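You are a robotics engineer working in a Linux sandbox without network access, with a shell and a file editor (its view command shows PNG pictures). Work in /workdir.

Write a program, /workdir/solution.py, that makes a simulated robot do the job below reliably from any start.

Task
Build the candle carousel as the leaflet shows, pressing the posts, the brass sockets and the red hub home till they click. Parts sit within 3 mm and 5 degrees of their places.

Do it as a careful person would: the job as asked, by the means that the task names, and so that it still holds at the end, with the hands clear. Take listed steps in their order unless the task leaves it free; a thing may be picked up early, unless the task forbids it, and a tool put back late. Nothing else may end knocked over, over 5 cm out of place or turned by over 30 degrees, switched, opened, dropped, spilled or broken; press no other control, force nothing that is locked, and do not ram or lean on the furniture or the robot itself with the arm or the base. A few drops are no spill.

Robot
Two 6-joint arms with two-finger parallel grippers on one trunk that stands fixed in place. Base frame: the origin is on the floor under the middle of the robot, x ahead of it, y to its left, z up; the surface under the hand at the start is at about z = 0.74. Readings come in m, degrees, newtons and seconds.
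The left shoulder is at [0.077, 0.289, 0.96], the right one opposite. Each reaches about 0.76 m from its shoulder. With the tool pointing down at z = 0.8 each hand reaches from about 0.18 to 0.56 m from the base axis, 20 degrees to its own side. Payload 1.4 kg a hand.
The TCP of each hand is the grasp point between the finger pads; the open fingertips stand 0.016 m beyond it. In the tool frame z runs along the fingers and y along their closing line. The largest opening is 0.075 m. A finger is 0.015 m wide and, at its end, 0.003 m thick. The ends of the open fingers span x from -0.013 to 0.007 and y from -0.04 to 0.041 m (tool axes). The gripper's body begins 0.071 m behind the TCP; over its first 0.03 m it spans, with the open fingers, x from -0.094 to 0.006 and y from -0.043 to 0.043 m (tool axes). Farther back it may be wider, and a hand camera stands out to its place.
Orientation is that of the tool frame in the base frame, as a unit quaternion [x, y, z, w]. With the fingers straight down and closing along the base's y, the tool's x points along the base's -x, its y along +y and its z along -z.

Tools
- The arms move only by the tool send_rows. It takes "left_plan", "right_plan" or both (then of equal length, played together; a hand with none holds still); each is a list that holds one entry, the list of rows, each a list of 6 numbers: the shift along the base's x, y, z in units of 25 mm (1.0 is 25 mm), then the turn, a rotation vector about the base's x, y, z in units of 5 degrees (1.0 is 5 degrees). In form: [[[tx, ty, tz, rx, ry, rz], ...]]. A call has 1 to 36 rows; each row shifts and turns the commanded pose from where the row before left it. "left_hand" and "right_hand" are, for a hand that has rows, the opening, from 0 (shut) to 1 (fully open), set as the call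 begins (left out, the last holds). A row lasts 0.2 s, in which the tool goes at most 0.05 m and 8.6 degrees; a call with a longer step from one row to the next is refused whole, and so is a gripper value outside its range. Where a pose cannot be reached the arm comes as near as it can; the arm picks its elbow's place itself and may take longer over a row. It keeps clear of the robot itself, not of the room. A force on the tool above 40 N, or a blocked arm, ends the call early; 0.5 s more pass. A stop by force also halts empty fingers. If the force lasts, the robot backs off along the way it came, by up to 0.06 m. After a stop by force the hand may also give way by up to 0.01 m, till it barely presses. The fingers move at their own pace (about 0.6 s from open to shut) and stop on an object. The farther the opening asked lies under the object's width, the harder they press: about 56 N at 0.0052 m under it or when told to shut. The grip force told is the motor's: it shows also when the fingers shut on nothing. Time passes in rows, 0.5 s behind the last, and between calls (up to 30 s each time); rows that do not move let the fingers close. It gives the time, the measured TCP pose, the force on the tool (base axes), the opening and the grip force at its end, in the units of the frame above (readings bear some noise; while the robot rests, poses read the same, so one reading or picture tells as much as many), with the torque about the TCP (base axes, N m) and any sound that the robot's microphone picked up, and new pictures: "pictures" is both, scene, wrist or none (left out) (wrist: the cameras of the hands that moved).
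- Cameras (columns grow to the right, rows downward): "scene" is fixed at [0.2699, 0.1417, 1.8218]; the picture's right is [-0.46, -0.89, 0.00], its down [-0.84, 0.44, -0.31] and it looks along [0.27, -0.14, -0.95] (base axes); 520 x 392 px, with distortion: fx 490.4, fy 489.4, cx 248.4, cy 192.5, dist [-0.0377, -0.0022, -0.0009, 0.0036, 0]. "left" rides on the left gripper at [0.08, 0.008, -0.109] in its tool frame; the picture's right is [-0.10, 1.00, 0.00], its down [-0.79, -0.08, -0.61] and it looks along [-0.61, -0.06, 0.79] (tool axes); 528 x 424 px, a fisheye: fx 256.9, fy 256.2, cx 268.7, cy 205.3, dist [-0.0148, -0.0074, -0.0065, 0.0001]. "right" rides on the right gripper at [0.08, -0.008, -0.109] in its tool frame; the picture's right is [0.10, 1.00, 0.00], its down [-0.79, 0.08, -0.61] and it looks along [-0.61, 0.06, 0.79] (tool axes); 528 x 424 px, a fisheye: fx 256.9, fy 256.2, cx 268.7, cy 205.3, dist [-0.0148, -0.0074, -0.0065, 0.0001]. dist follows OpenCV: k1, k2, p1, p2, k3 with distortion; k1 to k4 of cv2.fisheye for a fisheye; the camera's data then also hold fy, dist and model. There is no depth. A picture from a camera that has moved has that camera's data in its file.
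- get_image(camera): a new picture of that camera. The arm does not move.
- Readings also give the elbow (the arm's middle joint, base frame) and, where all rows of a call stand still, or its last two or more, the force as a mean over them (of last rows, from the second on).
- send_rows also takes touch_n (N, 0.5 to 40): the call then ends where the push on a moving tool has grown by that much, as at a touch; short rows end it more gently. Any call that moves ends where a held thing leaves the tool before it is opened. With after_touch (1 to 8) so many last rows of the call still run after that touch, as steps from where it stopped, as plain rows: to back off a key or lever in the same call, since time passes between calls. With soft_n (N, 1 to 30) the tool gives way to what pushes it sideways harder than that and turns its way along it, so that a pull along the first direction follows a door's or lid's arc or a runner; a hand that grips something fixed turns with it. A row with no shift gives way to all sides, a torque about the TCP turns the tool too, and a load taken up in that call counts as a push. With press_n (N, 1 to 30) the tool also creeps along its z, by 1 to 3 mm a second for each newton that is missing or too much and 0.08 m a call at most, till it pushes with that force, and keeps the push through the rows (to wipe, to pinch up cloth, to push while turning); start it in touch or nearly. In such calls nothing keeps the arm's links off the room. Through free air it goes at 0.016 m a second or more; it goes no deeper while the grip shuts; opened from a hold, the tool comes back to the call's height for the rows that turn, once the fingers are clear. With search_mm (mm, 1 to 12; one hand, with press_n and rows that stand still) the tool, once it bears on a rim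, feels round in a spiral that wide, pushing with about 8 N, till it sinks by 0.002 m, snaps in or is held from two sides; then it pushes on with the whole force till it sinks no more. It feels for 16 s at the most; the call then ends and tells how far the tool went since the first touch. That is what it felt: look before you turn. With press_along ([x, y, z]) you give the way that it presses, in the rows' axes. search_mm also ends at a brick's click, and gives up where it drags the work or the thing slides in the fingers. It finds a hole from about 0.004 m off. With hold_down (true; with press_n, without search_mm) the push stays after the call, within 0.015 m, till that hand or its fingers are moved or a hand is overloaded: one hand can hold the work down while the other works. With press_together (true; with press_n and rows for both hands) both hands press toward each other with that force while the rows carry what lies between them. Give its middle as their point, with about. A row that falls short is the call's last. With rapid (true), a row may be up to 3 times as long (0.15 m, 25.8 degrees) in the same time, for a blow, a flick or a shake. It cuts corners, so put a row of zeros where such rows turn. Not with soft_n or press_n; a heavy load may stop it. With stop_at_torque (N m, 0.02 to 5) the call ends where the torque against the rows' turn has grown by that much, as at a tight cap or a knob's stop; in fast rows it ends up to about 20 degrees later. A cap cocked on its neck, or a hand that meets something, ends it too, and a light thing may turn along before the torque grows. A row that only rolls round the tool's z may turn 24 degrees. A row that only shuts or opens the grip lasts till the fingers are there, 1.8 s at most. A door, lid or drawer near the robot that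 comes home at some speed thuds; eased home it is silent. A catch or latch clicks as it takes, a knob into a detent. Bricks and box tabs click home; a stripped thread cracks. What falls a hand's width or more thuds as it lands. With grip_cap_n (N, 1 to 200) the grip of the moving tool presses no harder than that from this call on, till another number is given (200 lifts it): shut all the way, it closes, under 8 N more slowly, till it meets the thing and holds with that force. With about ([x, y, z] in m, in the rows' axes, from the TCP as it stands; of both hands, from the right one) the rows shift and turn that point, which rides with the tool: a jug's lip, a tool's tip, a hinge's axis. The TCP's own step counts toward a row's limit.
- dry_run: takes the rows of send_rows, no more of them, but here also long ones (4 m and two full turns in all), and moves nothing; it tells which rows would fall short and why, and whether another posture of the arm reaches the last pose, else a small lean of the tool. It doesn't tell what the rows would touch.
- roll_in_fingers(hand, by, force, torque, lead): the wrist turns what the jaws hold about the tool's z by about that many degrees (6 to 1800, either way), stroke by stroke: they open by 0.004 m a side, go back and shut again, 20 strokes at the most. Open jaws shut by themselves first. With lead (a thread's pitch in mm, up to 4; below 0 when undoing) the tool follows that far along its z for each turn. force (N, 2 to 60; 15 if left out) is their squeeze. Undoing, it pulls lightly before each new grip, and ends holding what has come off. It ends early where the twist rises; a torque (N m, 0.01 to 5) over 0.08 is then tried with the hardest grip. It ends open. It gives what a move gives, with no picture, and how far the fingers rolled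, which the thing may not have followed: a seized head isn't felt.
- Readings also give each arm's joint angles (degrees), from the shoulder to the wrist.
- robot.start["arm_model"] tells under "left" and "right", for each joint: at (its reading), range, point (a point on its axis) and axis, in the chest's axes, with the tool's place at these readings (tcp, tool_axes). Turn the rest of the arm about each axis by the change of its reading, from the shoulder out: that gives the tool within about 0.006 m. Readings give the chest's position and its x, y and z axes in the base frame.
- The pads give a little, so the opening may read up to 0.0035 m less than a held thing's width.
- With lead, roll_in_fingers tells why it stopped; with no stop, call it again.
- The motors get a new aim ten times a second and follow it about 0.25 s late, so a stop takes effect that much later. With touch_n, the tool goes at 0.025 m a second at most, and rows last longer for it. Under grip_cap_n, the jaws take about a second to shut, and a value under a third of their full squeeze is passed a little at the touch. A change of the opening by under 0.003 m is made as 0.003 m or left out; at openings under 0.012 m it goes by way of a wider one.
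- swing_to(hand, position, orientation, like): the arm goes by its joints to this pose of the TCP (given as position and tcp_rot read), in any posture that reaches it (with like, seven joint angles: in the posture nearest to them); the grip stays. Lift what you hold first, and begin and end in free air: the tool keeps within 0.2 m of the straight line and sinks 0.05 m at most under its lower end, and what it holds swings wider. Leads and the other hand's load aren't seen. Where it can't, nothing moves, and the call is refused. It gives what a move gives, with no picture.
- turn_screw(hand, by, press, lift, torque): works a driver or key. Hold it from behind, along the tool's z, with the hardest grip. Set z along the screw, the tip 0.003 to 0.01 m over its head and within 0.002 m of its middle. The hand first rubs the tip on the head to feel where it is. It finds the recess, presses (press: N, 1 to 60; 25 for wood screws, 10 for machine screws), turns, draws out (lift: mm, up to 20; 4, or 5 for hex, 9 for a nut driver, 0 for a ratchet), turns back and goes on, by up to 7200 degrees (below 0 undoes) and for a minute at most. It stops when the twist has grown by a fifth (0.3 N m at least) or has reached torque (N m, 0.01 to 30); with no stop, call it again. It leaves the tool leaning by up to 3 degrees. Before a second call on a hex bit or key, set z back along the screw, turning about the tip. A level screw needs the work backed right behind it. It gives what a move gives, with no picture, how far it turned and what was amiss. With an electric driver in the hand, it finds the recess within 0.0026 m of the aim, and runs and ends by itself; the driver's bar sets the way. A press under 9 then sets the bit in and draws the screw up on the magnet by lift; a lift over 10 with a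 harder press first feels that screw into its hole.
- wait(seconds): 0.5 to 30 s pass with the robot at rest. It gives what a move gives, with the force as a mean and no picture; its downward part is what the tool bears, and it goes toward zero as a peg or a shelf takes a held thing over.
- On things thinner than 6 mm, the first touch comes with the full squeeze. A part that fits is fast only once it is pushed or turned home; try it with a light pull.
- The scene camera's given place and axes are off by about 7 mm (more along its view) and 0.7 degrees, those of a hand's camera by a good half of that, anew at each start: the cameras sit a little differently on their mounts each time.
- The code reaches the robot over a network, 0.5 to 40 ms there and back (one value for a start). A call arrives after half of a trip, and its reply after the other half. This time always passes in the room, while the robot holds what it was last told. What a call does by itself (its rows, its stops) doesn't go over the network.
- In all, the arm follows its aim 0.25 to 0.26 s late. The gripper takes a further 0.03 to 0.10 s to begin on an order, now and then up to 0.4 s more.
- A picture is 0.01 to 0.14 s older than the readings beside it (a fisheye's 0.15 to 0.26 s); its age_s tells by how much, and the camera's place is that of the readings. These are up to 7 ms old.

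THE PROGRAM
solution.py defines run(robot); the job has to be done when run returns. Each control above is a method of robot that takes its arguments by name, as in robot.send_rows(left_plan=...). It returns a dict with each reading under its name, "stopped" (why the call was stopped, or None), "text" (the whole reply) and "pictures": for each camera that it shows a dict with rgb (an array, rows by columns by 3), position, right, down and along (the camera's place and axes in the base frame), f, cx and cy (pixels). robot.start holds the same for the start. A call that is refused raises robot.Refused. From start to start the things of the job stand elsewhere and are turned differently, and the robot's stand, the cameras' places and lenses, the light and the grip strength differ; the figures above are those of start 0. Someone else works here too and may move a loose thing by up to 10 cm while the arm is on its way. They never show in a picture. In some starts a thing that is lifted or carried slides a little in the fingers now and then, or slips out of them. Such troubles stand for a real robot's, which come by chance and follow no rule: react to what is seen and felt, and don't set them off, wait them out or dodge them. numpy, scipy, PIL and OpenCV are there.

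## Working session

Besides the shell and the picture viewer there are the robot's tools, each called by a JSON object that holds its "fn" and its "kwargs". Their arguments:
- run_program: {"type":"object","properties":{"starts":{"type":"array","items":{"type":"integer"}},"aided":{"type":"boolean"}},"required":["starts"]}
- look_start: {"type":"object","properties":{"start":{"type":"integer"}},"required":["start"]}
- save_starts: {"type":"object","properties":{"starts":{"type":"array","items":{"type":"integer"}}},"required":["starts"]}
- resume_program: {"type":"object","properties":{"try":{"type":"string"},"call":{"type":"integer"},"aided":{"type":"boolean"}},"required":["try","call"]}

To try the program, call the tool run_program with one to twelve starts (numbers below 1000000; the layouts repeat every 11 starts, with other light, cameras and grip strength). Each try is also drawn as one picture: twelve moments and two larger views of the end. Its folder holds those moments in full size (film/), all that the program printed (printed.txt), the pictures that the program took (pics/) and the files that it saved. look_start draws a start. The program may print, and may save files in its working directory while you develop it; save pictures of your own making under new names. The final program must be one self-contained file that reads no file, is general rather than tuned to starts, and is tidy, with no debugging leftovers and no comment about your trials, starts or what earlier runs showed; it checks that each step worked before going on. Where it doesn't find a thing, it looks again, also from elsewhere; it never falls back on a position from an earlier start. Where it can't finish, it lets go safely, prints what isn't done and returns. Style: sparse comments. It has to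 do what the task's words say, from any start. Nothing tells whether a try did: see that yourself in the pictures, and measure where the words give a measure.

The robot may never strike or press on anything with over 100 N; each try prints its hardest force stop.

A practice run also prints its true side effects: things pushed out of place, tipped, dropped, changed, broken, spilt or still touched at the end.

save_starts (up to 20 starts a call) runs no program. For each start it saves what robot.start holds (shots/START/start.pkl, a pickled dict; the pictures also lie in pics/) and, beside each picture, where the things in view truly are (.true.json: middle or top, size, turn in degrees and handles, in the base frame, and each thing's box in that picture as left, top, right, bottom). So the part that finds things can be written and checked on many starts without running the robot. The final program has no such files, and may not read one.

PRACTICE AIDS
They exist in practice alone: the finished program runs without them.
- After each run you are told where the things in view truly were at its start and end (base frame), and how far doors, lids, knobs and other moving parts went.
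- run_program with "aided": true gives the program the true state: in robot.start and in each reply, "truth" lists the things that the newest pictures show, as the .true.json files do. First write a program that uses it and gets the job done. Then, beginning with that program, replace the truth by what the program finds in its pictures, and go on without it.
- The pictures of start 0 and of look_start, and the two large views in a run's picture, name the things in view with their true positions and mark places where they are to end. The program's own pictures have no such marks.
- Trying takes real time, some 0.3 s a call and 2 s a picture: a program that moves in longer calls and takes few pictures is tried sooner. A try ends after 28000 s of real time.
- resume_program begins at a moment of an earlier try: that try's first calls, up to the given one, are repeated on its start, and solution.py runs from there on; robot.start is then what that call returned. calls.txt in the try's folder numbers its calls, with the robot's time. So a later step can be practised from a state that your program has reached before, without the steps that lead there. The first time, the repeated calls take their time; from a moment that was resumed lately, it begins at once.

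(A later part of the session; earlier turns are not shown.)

```bash
cd /workdir; python3 -c "
import json,pickle
for s in range(11):
    seen={}
    for c in ['scene','left','right']:
        d=json.load(open(f'shots/{s}/pics/000_{c}.true.json'))
        for t in d['things']:
            seen[(t['name'],tuple(t['centre']))]=t
    st=pickle.load(open(f'shots/{s}/start.pkl','rb'))
    p=st['pictures']['scene']
    print('==',s,'L',st['left_position'],'R',st['right_position'],'cam',p['position'],p['f'],st['chest position'], 'fish',st['pictures']['left']['f'],st['pictures']['right']['f'])
    done=set()
    for k,t in sorted(seen.items()):
        if t['name'] in done: continue
        done.add(t['name'])
        print('  ',t['name'],t['centre'],t['size'] if s==0 or t['name'] not in ('carousel base','turntable','fir tree','small candle','cross bar','vane','turned post') else '',t['yaw'],t['foot_top_z'])
"
```

```text
== 0 L [0.3191, 0.0907, 0.9626] R [0.2351, -0.4909, 0.9589] cam [0.2699 0.1417 1.8218] 490.4 [0.0001, 0.0001, 0.9601] fish 256.9 256.9
   carousel base [0.484, -0.053, 0.765] [0.224, 0.224, 0.05] -90.0 [0.74, 0.79]
   cross bar [0.385, -0.33, 0.746] [0.19, 0.026, 0.012] -100.0 [0.74, 0.752]
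   fir tree [0.532, -0.232, 0.785] [0.024, 0.024, 0.062] 1.0 [0.754, 0.816]
   small candle [0.586, -0.356, 0.782] [0.014, 0.014, 0.071] 1.0 [0.746, 0.817]
   turned post [0.584, -0.256, 0.828] [0.019, 0.019, 0.16] 1.0 [0.748, 0.908]
   turntable [0.603, 0.161, 0.825] [0.104, 0.104, 0.17] -97.0 [0.74, 0.91]
   vane [0.424, 0.112, 0.766] [0.106, 0.038, 0.037] -12.0 [0.746, 0.787]
== 1 L [0.254, 0.0954, 1.0196] R [0.2469, -0.4809, 0.9953] cam [0.1968 0.2399 1.7758] 380.8 [-0.0001, 0.0002, 0.9601] fish 256.9 256.9
   carousel base [0.502, -0.034, 0.765]  -93.0 [0.74, 0.79]
   cross bar [0.384, -0.299, 0.746]  -80.0 [0.74, 0.752]
   fir tree [0.56, -0.332, 0.785]  -7.0 [0.755, 0.816]
   small candle [0.597, -0.462, 0.782]  -7.0 [0.746, 0.817]
   turned post [0.62, -0.264, 0.828]  -7.0 [0.748, 0.908]
   turntable [0.562, 0.169, 0.825]  -93.0 [0.74, 0.91]
   vane [0.37, 0.376, 0.766]  16.0 [0.746, 0.787]
== 2 L [0.2809, 0.4413, 1.0086] R [0.2432, -0.4838, 1.0242] cam [ 0.1555 -0.5261  1.6811] 446.1 [-0.0, 0.0, 0.96] fish 256.9 256.9
   carousel base [0.538, -0.04, 0.765]  -89.0 [0.74, 0.79]
   cross bar [0.367, -0.28, 0.746]  -116.0 [0.74, 0.752]
   fir tree [0.526, -0.251, 0.785]  7.0 [0.754, 0.816]
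   small candle [0.592, -0.369, 0.782]  7.0 [0.746, 0.817]
   turned post [0.58, -0.27, 0.828]  7.0 [0.748, 0.908]
   turntable [0.623, 0.176, 0.825]  -100.0 [0.74, 0.91]
   vane [0.422, 0.139, 0.766]  -6.0 [0.746, 0.787]
== 3 L [0.3156, 0.1056, 0.962] R [0.2457, -0.4828, 0.9585] cam [0.2452 0.1106 1.8404] 500.1 [-0.0001, -0.0, 0.9601] fish 256.9 256.9
   carousel base [0.492, -0.046, 0.765]  -89.0 [0.74, 0.79]
   cross bar [0.396, -0.309, 0.746]  -99.0 [0.74, 0.752]
   fir tree [0.532, -0.313, 0.785]  -10.0 [0.755, 0.816]
   small candle [0.563, -0.445, 0.782]  -10.0 [0.746, 0.817]
   turned post [0.596, -0.248, 0.828]  -10.0 [0.748, 0.908]
   turntable [0.554, 0.153, 0.825]  -82.0 [0.74, 0.91]
   vane [0.396, 0.17, 0.766]  -6.0 [0.746, 0.787]
== 4 L [0.3193, 0.0922, 0.9628] R [0.2481, -0.4792, 0.959] cam [0.2765 0.078  1.8483] 379.5 [-0.0, -0.0001, 0.9602] fish 256.9 256.9
   carousel base [0.471, -0.027, 0.765]  -90.0 [0.74, 0.79]
   cross bar [0.402, -0.26, 0.746]  -110.0 [0.74, 0.752]
   fir tree [0.565, -0.278, 0.785]  0.0 [0.755, 0.816]
   small candle [0.618, -0.452, 0.782]  0.0 [0.746, 0.817]
   turned post [0.617, -0.252, 0.828]  0.0 [0.748, 0.908]
   turntable [0.576, 0.164, 0.825]  -87.0 [0.74, 0.91]
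   vane [0.397, 0.414, 0.766]  5.0 [0.746, 0.787]
== 5 L [0.3184, 0.099, 0.9622] R [0.2404, -0.4846, 0.9615] cam [0.1322 0.1474 1.7956] 511.6 [-0.0001, 0.0, 0.96] fish 256.9 256.9
   carousel base [0.499, -0.036, 0.765]  -95.0 [0.74, 0.79]
   cross bar [0.397, -0.307, 0.746]  -71.0 [0.74, 0.752]
   fir tree [0.539, -0.228, 0.785]  2.0 [0.754, 0.816]
   small candle [0.595, -0.351, 0.782]  2.0 [0.746, 0.817]
   turned post [0.592, -0.251, 0.828]  2.0 [0.748, 0.908]
   turntable [0.577, 0.193, 0.825]  -90.0 [0.74, 0.91]
   vane [0.349, 0.167, 0.766]  -28.0 [0.746, 0.787]
== 6 L [0.2678, 0.0665, 0.9619] R [0.2448, -0.4832, 0.985] cam [0.1666 1.0783 1.5356] 519.9 [-0.0001, -0.0001, 0.96] fish 256.9 256.9
   carousel base [0.464, -0.04, 0.765]  -84.0 [0.74, 0.79]
   cross bar [0.397, -0.315, 0.746]  -78.0 [0.74, 0.752]
   fir tree [0.517, -0.234, 0.785]  8.0 [0.754, 0.816]
   small candle [0.585, -0.351, 0.782]  8.0 [0.746, 0.817]
   turned post [0.571, -0.252, 0.828]  8.0 [0.748, 0.908]
   turntable [0.586, 0.194, 0.825]  -92.0 [0.74, 0.91]
   vane [0.388, 0.38, 0.766]  6.0 [0.746, 0.787]
== 7 L [0.2811, 0.4416, 1.0199] R [0.2439, -0.4842, 1.0185] cam [0.0118 0.326  1.7038] 444.6 [-0.0001, 0.0, 0.9599] fish 256.9 256.9
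   carousel base [0.493, -0.041, 0.765]  -95.0 [0.74, 0.79]
   cross bar [0.365, -0.303, 0.746]  -75.0 [0.74, 0.752]
   fir tree [0.544, -0.336, 0.785]  -9.0 [0.755, 0.816]
   small candle [0.577, -0.468, 0.782]  -9.0 [0.746, 0.817]
   turned post [0.606, -0.27, 0.828]  -9.0 [0.748, 0.908]
   turntable [0.595, 0.155, 0.825]  -90.0 [0.74, 0.91]
   vane [0.458, 0.162, 0.766]  -6.0 [0.746, 0.787]
== 8 L [0.3243, 0.0853, 0.9641] R [0.3013, -0.5484, 0.962] cam [0.0979 0.1923 2.152 ] 519.9 [0.0001, 0.0002, 0.9599] fish 256.9 256.9
   carousel base [0.53, -0.028, 0.765]  -91.0 [0.74, 0.79]
   cross bar [0.395, -0.323, 0.746]  -90.0 [0.74, 0.752]
   fir tree [0.505, -0.203, 0.785]  7.0 [0.754, 0.816]
   small candle [0.571, -0.321, 0.782]  7.0 [0.746, 0.817]
   turned post [0.56, -0.222, 0.828]  7.0 [0.748, 0.908]
   turntable [0.554, 0.179, 0.825]  -92.0 [0.74, 0.91]
   vane [0.362, 0.387, 0.766]  10.0 [0.746, 0.787]
== 9 L [0.2666, 0.0697, 1.0103] R [0.2457, -0.4837, 1.0074] cam [0.2024 0.1793 1.8276] 478.3 [-0.0002, -0.0, 0.9598] fish 256.9 256.9
   carousel base [0.529, -0.039, 0.765]  -96.0 [0.74, 0.79]
   cross bar [0.426, -0.305, 0.746]  -106.0 [0.74, 0.752]
   fir tree [0.541, -0.223, 0.785]  8.0 [0.754, 0.816]
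   small candle [0.611, -0.339, 0.782]  8.0 [0.746, 0.817]
   turned post [0.596, -0.24, 0.828]  8.0 [0.748, 0.908]
   turntable [0.543, 0.188, 0.825]  -84.0 [0.74, 0.91]
   vane [0.319, 0.161, 0.766]  -28.0 [0.746, 0.787]
== 10 L [0.2652, 0.0526, 0.9978] R [0.2986, -0.5503, 0.9615] cam [0.1567 0.1382 2.1806] 519.9 [-0.0, -0.0, 0.9599] fish 256.9 256.9
   carousel base [0.496, -0.037, 0.765]  -92.0 [0.74, 0.79]
   cross bar [0.43, -0.317, 0.746]  -67.0 [0.74, 0.752]
   fir tree [0.56, -0.316, 0.785]  -8.0 [0.755, 0.816]
   small candle [0.593, -0.447, 0.782]  -8.0 [0.746, 0.817]
   turned post [0.622, -0.25, 0.828]  -8.0 [0.748, 0.908]
   turntable [0.556, 0.167, 0.825]  -80.0 [0.74, 0.91]
   vane [0.393, 0.122, 0.766]  -3.0 [0.746, 0.787]
```

```bash
cd /workdir; python3 -c "
from PIL import Image
im=Image.open('shots/6/pics/000_scene.png'); im.crop((0,90,360,392)).resize((1440,1208),Image.LANCZOS).save('view/a.png')
im=Image.open('runs/002_start6/pics/000_scene.png'); print(im.size); im.resize((1040,784),Image.LANCZOS).save('view/b.png')
"
```

```text
(520, 392)
```

View /workdir/view/a.png

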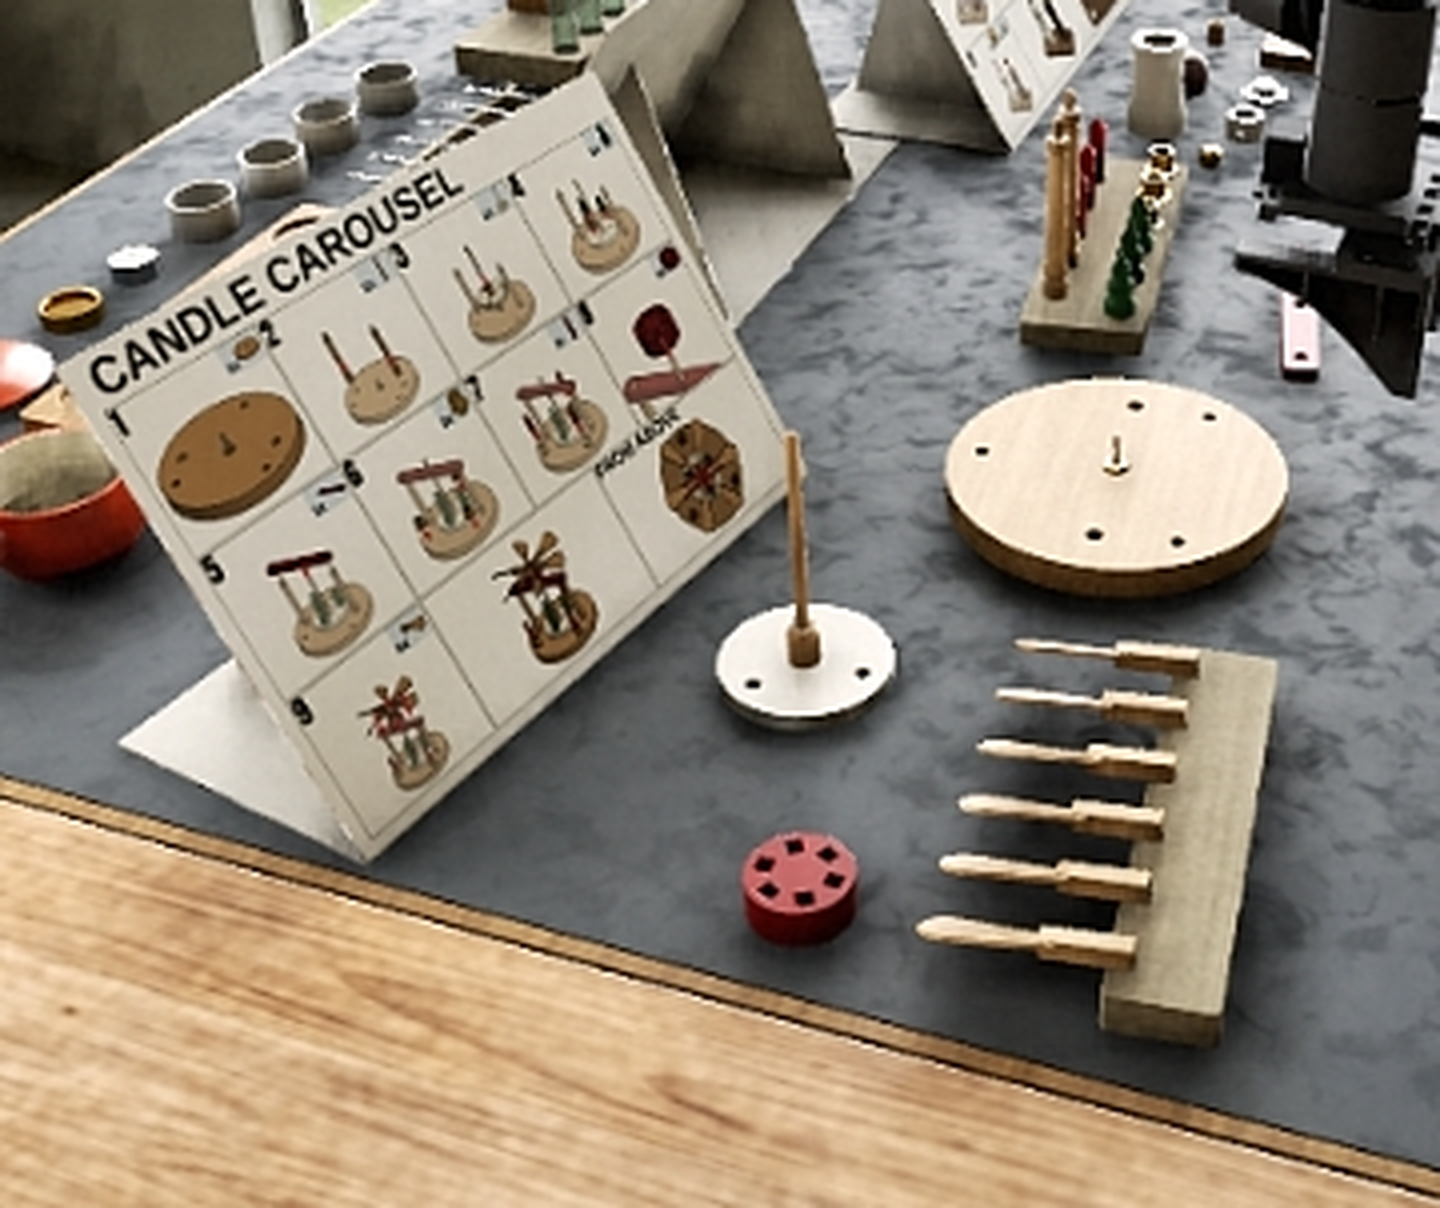

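View /workdir/view/b.png

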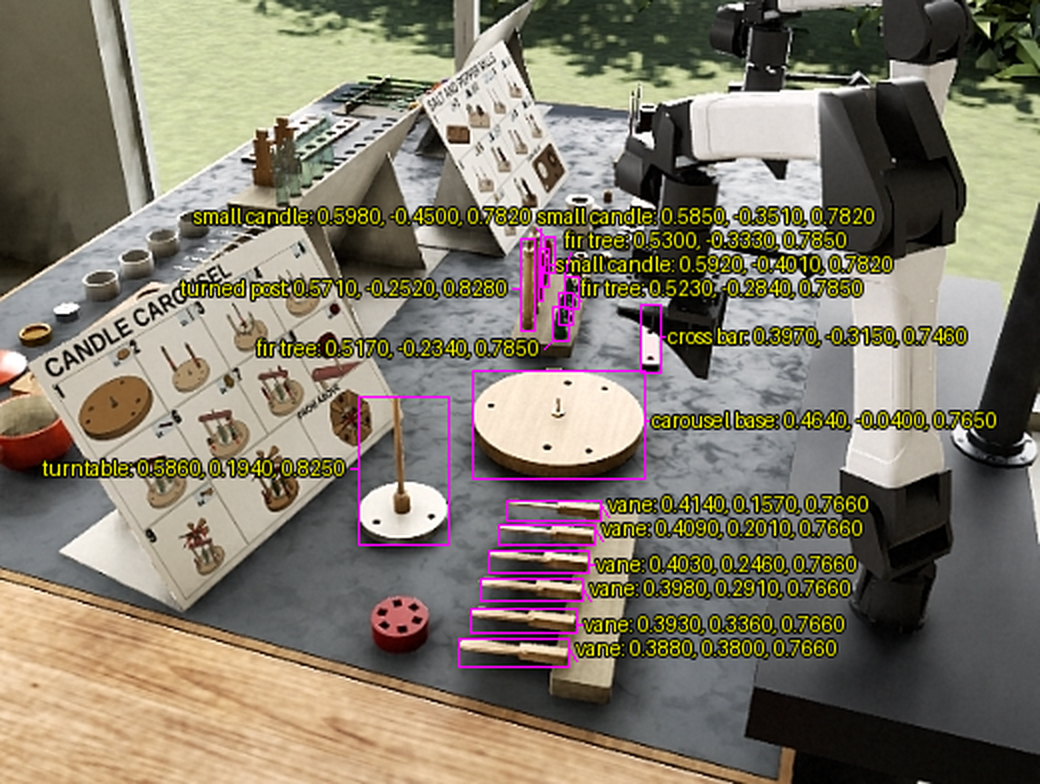

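```bash
cd /workdir; mkdir -p dev; cat > dev/exp_base.py <<'EOF'
import numpy as np, pickle, time, os
from scipy.spatial.transform import Rotation as Rot

DOWN = np.diag([-1.0, 1.0, -1.0])
def rz(a): return Rot.from_euler('z', a, degrees=True).as_matrix()
def ry(a): return Rot.from_euler('y', a, degrees=True).as_matrix()
def rx(a): return Rot.from_euler('x', a, degrees=True).as_matrix()

class X:
    def __init__(s, robot):
        s.r = robot; s.last = robot.start; s.log = [('start', {}, robot.start)]
        s.cmd = {h: s.pose(h) for h in ('left', 'right')}
    def pose(s, h):
        return np.array(s.last[h + '_position']), Rot.from_quat(s.last[h + '_tcp_rot']).as_matrix()
    def call(s, name, **k):
        r = getattr(s.r, name)(**k)
        s.log.append((name, k, r))
        if 'left_position' in r: s.last = r
        return r
    def go(s, h, p, R, step=0.04, frm=None, **k):
        p0, R0 = frm or s.cmd[h]
        d = np.array(p) - p0; w = Rot.from_matrix(R @ R0.T).as_rotvec(degrees=True)
        n = int(max(1, np.ceil(np.linalg.norm(d) / step), np.ceil(np.linalg.norm(w) / 7)))
        rows = [list(d / n / 0.025) + list(w / n / 5)] * n + [[0] * 6] * k.pop('still', 2)
        r = s.call('send_rows', **{h + '_plan': [rows]}, **k)
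        s.cmd[h] = (np.array(p), R)
        q, Q = s.pose(h)
        print(h, 'cmd', np.round(p, 4), 'err', np.round((q - p) * 1000, 1), np.round(Rot.from_matrix(Q @ R.T).as_rotvec(degrees=True), 2), 'F', r[h + '_contact_force'], r['stopped'], r[h+'_joint angles'])
        return r
    def save(s):
        pickle.dump(s.log, open('log.pkl', 'wb'))
EOF
cat dev/exp_base.py > solution.py; cat >> solution.py <<'EOF'
def run(robot):
    x = X(robot)
    print(os.getcwd(), dir(robot))
    r = x.go('left', [0.40, 0.25, 0.95], DOWN, pictures='wrist')
    print(r['text'])
    print({k: v for k, v in r.items() if k not in ('pictures', 'text')})
    r = x.call('send_rows', left_plan=[[[0]*6]*2]); print(r['left_position'])
    r = x.call('send_rows', left_plan=[[[0]*6]*2]); print(r['left_position'])
    r = x.call('dry_run', left_plan=[[[4,0,0,0,0,0],[4,0,0,0,0,0],[4,0,0,0,0,0],[4,0,0,0,0,0]]]); print(r)
    x.go('left', [0.52, 0.30, 0.97], rz(20) @ ry(-25) @ DOWN, pictures='wrist')
    x.go('left', [0.60, 0.32, 0.97], rz(20) @ ry(-25) @ DOWN, pictures='wrist')
    x.go('left', [0.63, 0.22, 0.97], rz(20) @ ry(-25) @ DOWN, pictures='wrist')
    x.go('left', [0.52, 0.33, 0.86], DOWN, pictures='wrist')
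    x.go('left', [0.42, 0.25, 0.83], DOWN, pictures='wrist')
    x.go('left', [0.42, 0.25, 0.83], rz(60)@DOWN, pictures='wrist')
    x.go('left', [0.42, 0.25, 0.95], DOWN, pictures='wrist', left_hand=0.0)
    x.go('left', [0.30, 0.45, 0.98], DOWN, left_hand=1.0)
    x.go('right', [0.40, -0.33, 0.98], DOWN, pictures='both')
    x.go('right', [0.50, -0.40, 0.87], DOWN, pictures='wrist')
    x.go('right', [0.48, -0.28, 0.87], DOWN, pictures='wrist')
    x.go('right', [0.38, -0.30, 0.82], DOWN, pictures='wrist')
    x.go('right', [0.38, -0.20, 0.90], DOWN, pictures='wrist')
    x.go('right', [0.48, -0.05, 0.90], DOWN, pictures='wrist')
    x.go('right', [0.48, -0.05, 0.83], DOWN, pictures='wrist')
    x.go('right', [0.48, -0.05, 0.90], rz(30)@DOWN, pictures='wrist', right_hand=0.0)
    x.save()
EOF
```

```text
(no output)
```

{"fn": "run_program", "kwargs": {"starts": [0], "aided": true}}

```text
start 0: the program ran to its end; ended at 33 s after 20 calls; force stops 0; side effects: none; picture: runs/003_start0/film.png
truly, at the start (base frame, m): carousel base middle [0.484, -0.053, 0.765], turned -90.0 degrees; turntable middle [0.603, 0.161, 0.825], turned -97.0 degrees; fir tree middle [0.532, -0.232, 0.785], turned 1.0 degrees; small candle middle [0.586, -0.356, 0.782], turned 1.0 degrees; fir tree middle [0.533, -0.282, 0.785], turned 1.0 degrees; small candle middle [0.587, -0.406, 0.782], turned 1.0 degrees; fir tree middle [0.533, -0.332, 0.785], turned 1.0 degrees; small candle middle [0.587, -0.456, 0.782], turned 1.0 degrees; cross bar middle [0.385, -0.33, 0.746], turned -100.0 degrees; vane middle [0.473, 0.332, 0.766], turned -12.0 degrees; vane middle [0.463, 0.288, 0.766], turned -12.0 degrees; vane middle [0.453, 0.244, 0.766], turned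 -12.0 degrees; vane middle [0.444, 0.2, 0.766], turned -12.0 degrees; vane middle [0.434, 0.156, 0.766], turned -12.0 degrees; vane middle [0.424, 0.112, 0.766], turned -12.0 degrees; turned post middle [0.584, -0.256, 0.828], turned 1.0 degrees
truly, at the end (base frame, m): carousel base middle [0.484, -0.053, 0.765], turned -90.0 degrees; turntable middle [0.603, 0.161, 0.825], turned -97.0 degrees; fir tree middle [0.532, -0.232, 0.785], turned 1.0 degrees; small candle middle [0.586, -0.356, 0.782], turned 1.0 degrees; fir tree middle [0.533, -0.282, 0.785], turned 1.0 degrees; small candle middle [0.587, -0.406, 0.782], turned 1.0 degrees; fir tree middle [0.533, -0.332, 0.785], turned 1.0 degrees; small candle middle [0.587, -0.456, 0.782], turned 1.0 degrees; cross bar middle [0.385, -0.33, 0.746], turned -100.0 degrees; vane middle [0.473, 0.332, 0.766], turned -12.0 degrees; vane middle [0.463, 0.288, 0.766], turned -12.0 degrees; vane middle [0.453, 0.244, 0.766], turned -12.0 degrees; vane middle [0.444, 0.2, 0.766], turned -12.0 degrees; vane middle [0.434, 0.156, 0.766], turned -12.0 degrees; vane middle [0.424, 0.112, 0.766], turned -12.0 degrees; turned post middle [0.584, -0.256, 0.828], turned 1.0 degrees
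]}, {'name': 'vane', 'centre': [0.424, 0.112, 0.766], 'size': [0.106, 0.038, 0.037], 'yaw': -12.0, 'tilt': 2, 'foot_top_z': [0.746, 0.787]}, {'name': 'turned post', 'centre': [0.584, -0.256, 0.828], 'size': [0.019, 0.019, 0.16], 'yaw': 1.0, 'tilt': 0, 'foot_top_z': [0.748, 0.908]}], 'pictures': {}}
left cmd [0.52 0.3  0.97] err [-11.5  -4.8   3.9] [-0.44  1.05 -1.3 ] F [-7.6, -0.5, -2.3] None [1.8, 28.0, 0.0, 71.5, 58.2, 98.1, 18.9]
left cmd [0.6  0.32 0.97] err [ 1.7 -5.4 13.4] [-0.12 -3.85  0.6 ] F [-4.4, -0.9, 0.0] None [-0.5, 57.7, 0.0, 19.0, 75.8, 98.1, 18.3]
left cmd [0.63 0.22 0.97] err [-34.8  92.3   6.8] [-0.17 -1.69  0.19] F [-4.5, 0.1, -0.7] None [-0.3, 59.3, 0.0, 16.8, 78.7, 98.1, 18.3]
left cmd [0.52 0.33 0.86] err [-32.   97.6   8. ] [ 1.49 -1.83  0.8 ] F [1.9, 0.3, 1.6] None [-14.9, 52.2, 0.0, 54.4, 71.3, 90.9, -14.1]
left cmd [0.42 0.25 0.83] err [-42.4  94.7  -8.6] [ 0.46  2.18 -0.8 ] F [5.1, 0.2, -2.2] None [-6.6, 30.8, 0.0, 103.2, 48.2, 90.7, -7.4]
left cmd [0.42 0.25 0.83] err [-40.8  93.   -7.4] [ 0.17  2.22 -1.33] F [5.5, 0.7, -1.4] None [-12.9, 28.2, 0.0, 106.8, 47.1, 90.7, 45.8]
left cmd [0.42 0.25 0.95] err [-39.2  96.1 -14.3] [0.46 1.49 1.15] F [0.0, 1.0, -2.9] None [-7.0, 23.0, 0.0, 87.2, 71.2, 90.7, -5.8]
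left cmd [0.3  0.45 0.98] err [-39.6  96.   -3. ] [0.92 0.   0.69] F [-2.3, -3.4, -2.2] None [-44.9, 15.9, 0.0, 87.0, 76.5, 90.7, -44.2]
right cmd [ 0.4  -0.33  0.98] err [ 4.  -1.2  1.6] [-0.23 -1.26  1.03] F [-5.8, -0.8, -3.0] None [-4.4, 25.2, 0.0, 73.1, 80.5, 90.2, -5.4]
right cmd [ 0.5  -0.4   0.87] err [-5.6  4.1  6.6] [-0.23  0.69 -0.69] F [-9.8, 2.6, -1.6] None [-11.3, 55.9, 0.0, 46.1, 78.7, 90.3, -10.6]
right cmd [ 0.48 -0.28  0.87] err [ -4.1  -0.4 -10.5] [-0.11  2.75  1.15] F [8.3, 0.1, -0.2] None [2.6, 49.8, 0.0, 61.5, 71.4, 90.0, 1.4]
right cmd [ 0.38 -0.3   0.82] err [-6.1  3.2 -7.3] [-0.11  2.64 -0.46] F [5.4, 0.2, -1.0] None [0.5, 31.0, 0.0, 105.2, 46.4, 90.1, 1.0]
right cmd [ 0.38 -0.2   0.9 ] err [ -0.4  -2.2 -12.6] [-0.11  1.26  1.03] F [0.7, 0.8, -2.6] None [15.1, 26.9, 0.0, 92.6, 61.8, 89.8, 14.1]
right cmd [ 0.48 -0.05  0.9 ] err [ -9.2 -25.6  11.7] [ 1.95 -2.86  0.92] F [2.6, 0.3, 1.3] None [26.2, 59.7, 0.0, 30.2, 86.7, 89.5, 25.2]
right cmd [ 0.48 -0.05  0.83] err [-24.6 -32.4   7. ] [0.23 0.69 0.92] F [-4.0, -2.7, 1.0] None [26.3, 57.3, 0.0, 52.3, 70.9, 89.5, 25.4]
right cmd [ 0.48 -0.05  0.9 ] err [-16.  -26.2   6.3] [ 1.79 -2.25 -1.4 ] F [-1.5, -0.8, 0.5] None [28.8, 59.6, 0.0, 31.5, 86.1, 89.5, 0.2]
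```

```bash
cd /workdir; ls runs/003_start0 runs/003_start0/pics | head -70 | tr '\n' ' '; cut -c1-900 runs/003_start0/printed.txt | head -24; cat runs/003_start0/calls.txt | cut -c1-200 | head -8
```

```text
runs/003_start0: calls.txt film film.png log.pkl pics printed.txt solution.py  runs/003_start0/pics: 000_left.json 000_left.png 000_right.json 000_right.png 000_scene.json 000_scene.png 001_left.json 001_left.png 005_left.json 005_left.png 007_left.json 007_left.png 008_left.json 008_left.png 009_left.json 009_left.png 010_left.json 010_left.png 012_left.json 012_left.png 013_left.json 013_left.png 016_right.json 016_right.png 016_scene.json 016_scene.png 017_right.json 017_right.png 018_right.json 018_right.png 019_right.json 019_right.png 021_right.json 021_right.png 022_right.json 022_right.png 023_right.json 023_right.png 024_right.json 024_right.png /workdir/runs/003_start0 ['Refused', '__class__', '__delattr__', '__dict__', '__dir__', '__doc__', '__eq__', '__firstlineno__', '__format__', '__ge__', '__getattr__', '__getattribute__', '__getstate__', '__gt__', '__hash__', '__init__', '__init_subclass__', '__le__', '__lt__', '__module__', '__ne__', '__new__', '__reduce__', '__reduce_ex__', '__repr__', '__setattr__', '__sizeof__', '__static_attributes__', '__str__', '__subclasshook__', '__weakref__', '_answer', '_n', 'start']
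left cmd [0.4  0.25 0.95] err [-6.8 -0.9  2.4] [-0.46  0.34  0.8 ] F [-4.8, 1.1, -2.2] None [7.4, 24.5, 0.0, 81.0, 74.7, 89.4, 8.2]
clock: 2.1
left_position: [0.3932, 0.2491, 0.9524]
left_tcp_rot: [-0.007, 1.0, -0.004, -0.003]
left_contact_force: [-4.8, 1.1, -2.2]
left_mean force: [-5.82, 1.07, -1.59]
left_moment: [-0.02, 0.04, 0.04]
left_width: 0.0751
left_grasp_force: 0.0
left_joint angles: [7.4, 24.5, 0.0, 81.0, 74.7, 89.4, 8.2]
left_elbow: [0.1881, 0.283, 1.2]
right_position: [0.2351, -0.4909, 0.959]
right_tcp_rot: [0.009, 1.0, 0.001, -0.015]
right_contact_force: [-0.8, -0.3, 0.2]
right_mean force: [-0.07, 0.09, -0.23]
right_moment: [-0.01, -0.03, 0.0]
right_width: 0.0751
right_grasp_force: 0.1
right_joint angles: [-40.6, 5.6, 0.0, 103.8, 72.0, 91.0, -39.6]
right_elbow: [0.0949, -0.3302, 1.2231]
left joints allow a turn about the tool's z of: [130.0, -110.0]
chest position: [0.0001, 0.0001, 0.9601]
chest axes: [[1.0, 0.0, 0.0], [0.0, 1.0, 0.0], [0.0, 0.0, 1.0]]
1 2.1 s send_rows
2 3.1 s send_rows
3 4.0 s send_rows
4 4.0 s dry_run
5 5.9 s send_rows
6 7.1 s send_rows
7 7.9 s send_rows
8 9.8 s send_rows
```

```bash
cd /workdir; python3 -c "
import pickle
L=pickle.load(open('runs/003_start0/log.pkl','rb'))
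for i,(n,k,r) in enumerate(L):
    if i in (1,): print({a:b for a,b in r.items() if a not in ('text','pictures','truth')})
    if i in (2,3): print(r['left_position'])
    if i in (4,): print({a:b for a,b in r.items() if a not in ('pictures','truth')})
    if i in (7,18): print(r['text'][-700:])
print([i for i,(n,k,r) in enumerate(L) if r.get('pictures')])
from PIL import Image
ims=[Image.fromarray(L[i][2]['pictures']['left']['rgb']).rotate(180) for i in (6,7)]
W=Image.new('RGB',(1584,1272)); W.paste(ims[0].resize((1584,1272),Image.LANCZOS)); W.save('view/a.png')
W=Image.new('RGB',(528*3,424*4)); j=0
for n,k,r in L[1:]:
    for c,p in r.get('pictures',{}).items():
        if c!='scene' and j<14 and r is not L[6][2] and r is not L[7][2]:
            W.paste(Image.fromarray(p['rgb']).rotate(180),(528*(j%3),424*(j//3))); j+=1
W.save('view/b.png')
"
```

```text
{'stopped': None, 'clock': 2.1, 'left_position': [0.3932, 0.2491, 0.9524], 'left_tcp_rot': [-0.007, 1.0, -0.004, -0.003], 'left_contact_force': [-4.8, 1.1, -2.2], 'left_mean force': [-5.82, 1.07, -1.59], 'left_moment': [-0.02, 0.04, 0.04], 'left_width': 0.0751, 'left_grasp_force': 0.0, 'left_joint angles': [7.4, 24.5, 0.0, 81.0, 74.7, 89.4, 8.2], 'left_elbow': [0.1881, 0.283, 1.2], 'right_position': [0.2351, -0.4909, 0.959], 'right_tcp_rot': [0.009, 1.0, 0.001, -0.015], 'right_contact_force': [-0.8, -0.3, 0.2], 'right_mean force': [-0.07, 0.09, -0.23], 'right_moment': [-0.01, -0.03, 0.0], 'right_width': 0.0751, 'right_grasp_force': 0.1, 'right_joint angles': [-40.6, 5.6, 0.0, 103.8, 72.0, 91.0, -39.6], 'right_elbow': [0.0949, -0.3302, 1.2231], "left joints allow a turn about the tool's z of": [130.0, -110.0], 'chest position': [0.0001, 0.0001, 0.9601], 'chest axes': [[1.0, 0.0, 0.0], [0.0, 1.0, 0.0], [0.0, 0.0, 1.0]]}
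[0.3933, 0.2492, 0.9524]
[0.3933, 0.2492, 0.9524]
{'stopped': None, 'text': 'left hand would fall short: row 1, 2, 3, 4 (row 1: joint 4 at its end (1 is at the shoulder); short by 0.024 m and 0.0 degrees; no clear posture reaches the last pose from here)', 'left hand would fall short': 'row 1, 2, 3, 4 (row 1: joint 4 at its end (1 is at the shoulder); short by 0.024 m and 0.0 degrees; no clear posture reaches the last pose from here)'}
[-0.3, 59.3, 0.0, 16.8, 78.7, 98.1, 18.3]
left_elbow: [0.3071, 0.301, 1.0949]
left hand out of reach, approached as far as the arm can: row 1 (row 1: the arm can't take that pose from this posture; short by 0.029 m and 0.0 degrees)
right_position: [0.2351, -0.4909, 0.959]
right_tcp_rot: [0.009, 1.0, 0.001, -0.015]
right_contact_force: [-1.1, -0.6, 0.0]
right_moment: [0.0, 0.04, 0.01]
right_width: 0.0751
right_grasp_force: 0.1
right_joint angles: [-40.6, 5.6, 0.0, 103.8, 72.0, 91.0, -39.6]
right_elbow: [0.0949, -0.3302, 1.2231]
left joints allow a turn about the tool's z of: [20.0, -100.0]
chest position: [0.0001, 0.0001, 0.9601]
chest axes: [[1.0, 0.0, 0.0], [0.0, 1.0, 0.0], [0.0, 0.0, 1.0]]
les: [-44.9, 16.0, 0.0, 86.8, 76.6, 90.6, -44.3]
left_elbow: [0.126, 0.3651, 1.2141]
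right_position: [0.4708, -0.0756, 0.9117]
right_tcp_rot: [-0.008, 1.0, 0.017, 0.025]
right_contact_force: [2.6, 0.3, 1.3]
right_moment: [0.03, -0.04, 0.07]
right_width: 0.0751
right_grasp_force: 0.1
right_joint angles: [26.2, 59.7, 0.0, 30.2, 86.7, 89.5, 25.2]
right_elbow: [0.282, -0.1912, 1.093]
right hand out of reach, approached as far as the arm can: row 5 (row 5: joint 4 at its end (1 is at the shoulder); short by 0.036 m and 0.0 degrees)
right joints allow a turn about the tool's z of: [90.0, -10.0]
chest position: [0.0001, 0.0001, 0.9601]
chest axes: [[1.0, 0.0, 0.0], [0.0, 1.0, 0.0], [0.0, 0.0, 1.0]]
[0, 1, 5, 6, 7, 8, 9, 10, 11, 13, 14, 15, 16, 17, 18, 19, 20]
```

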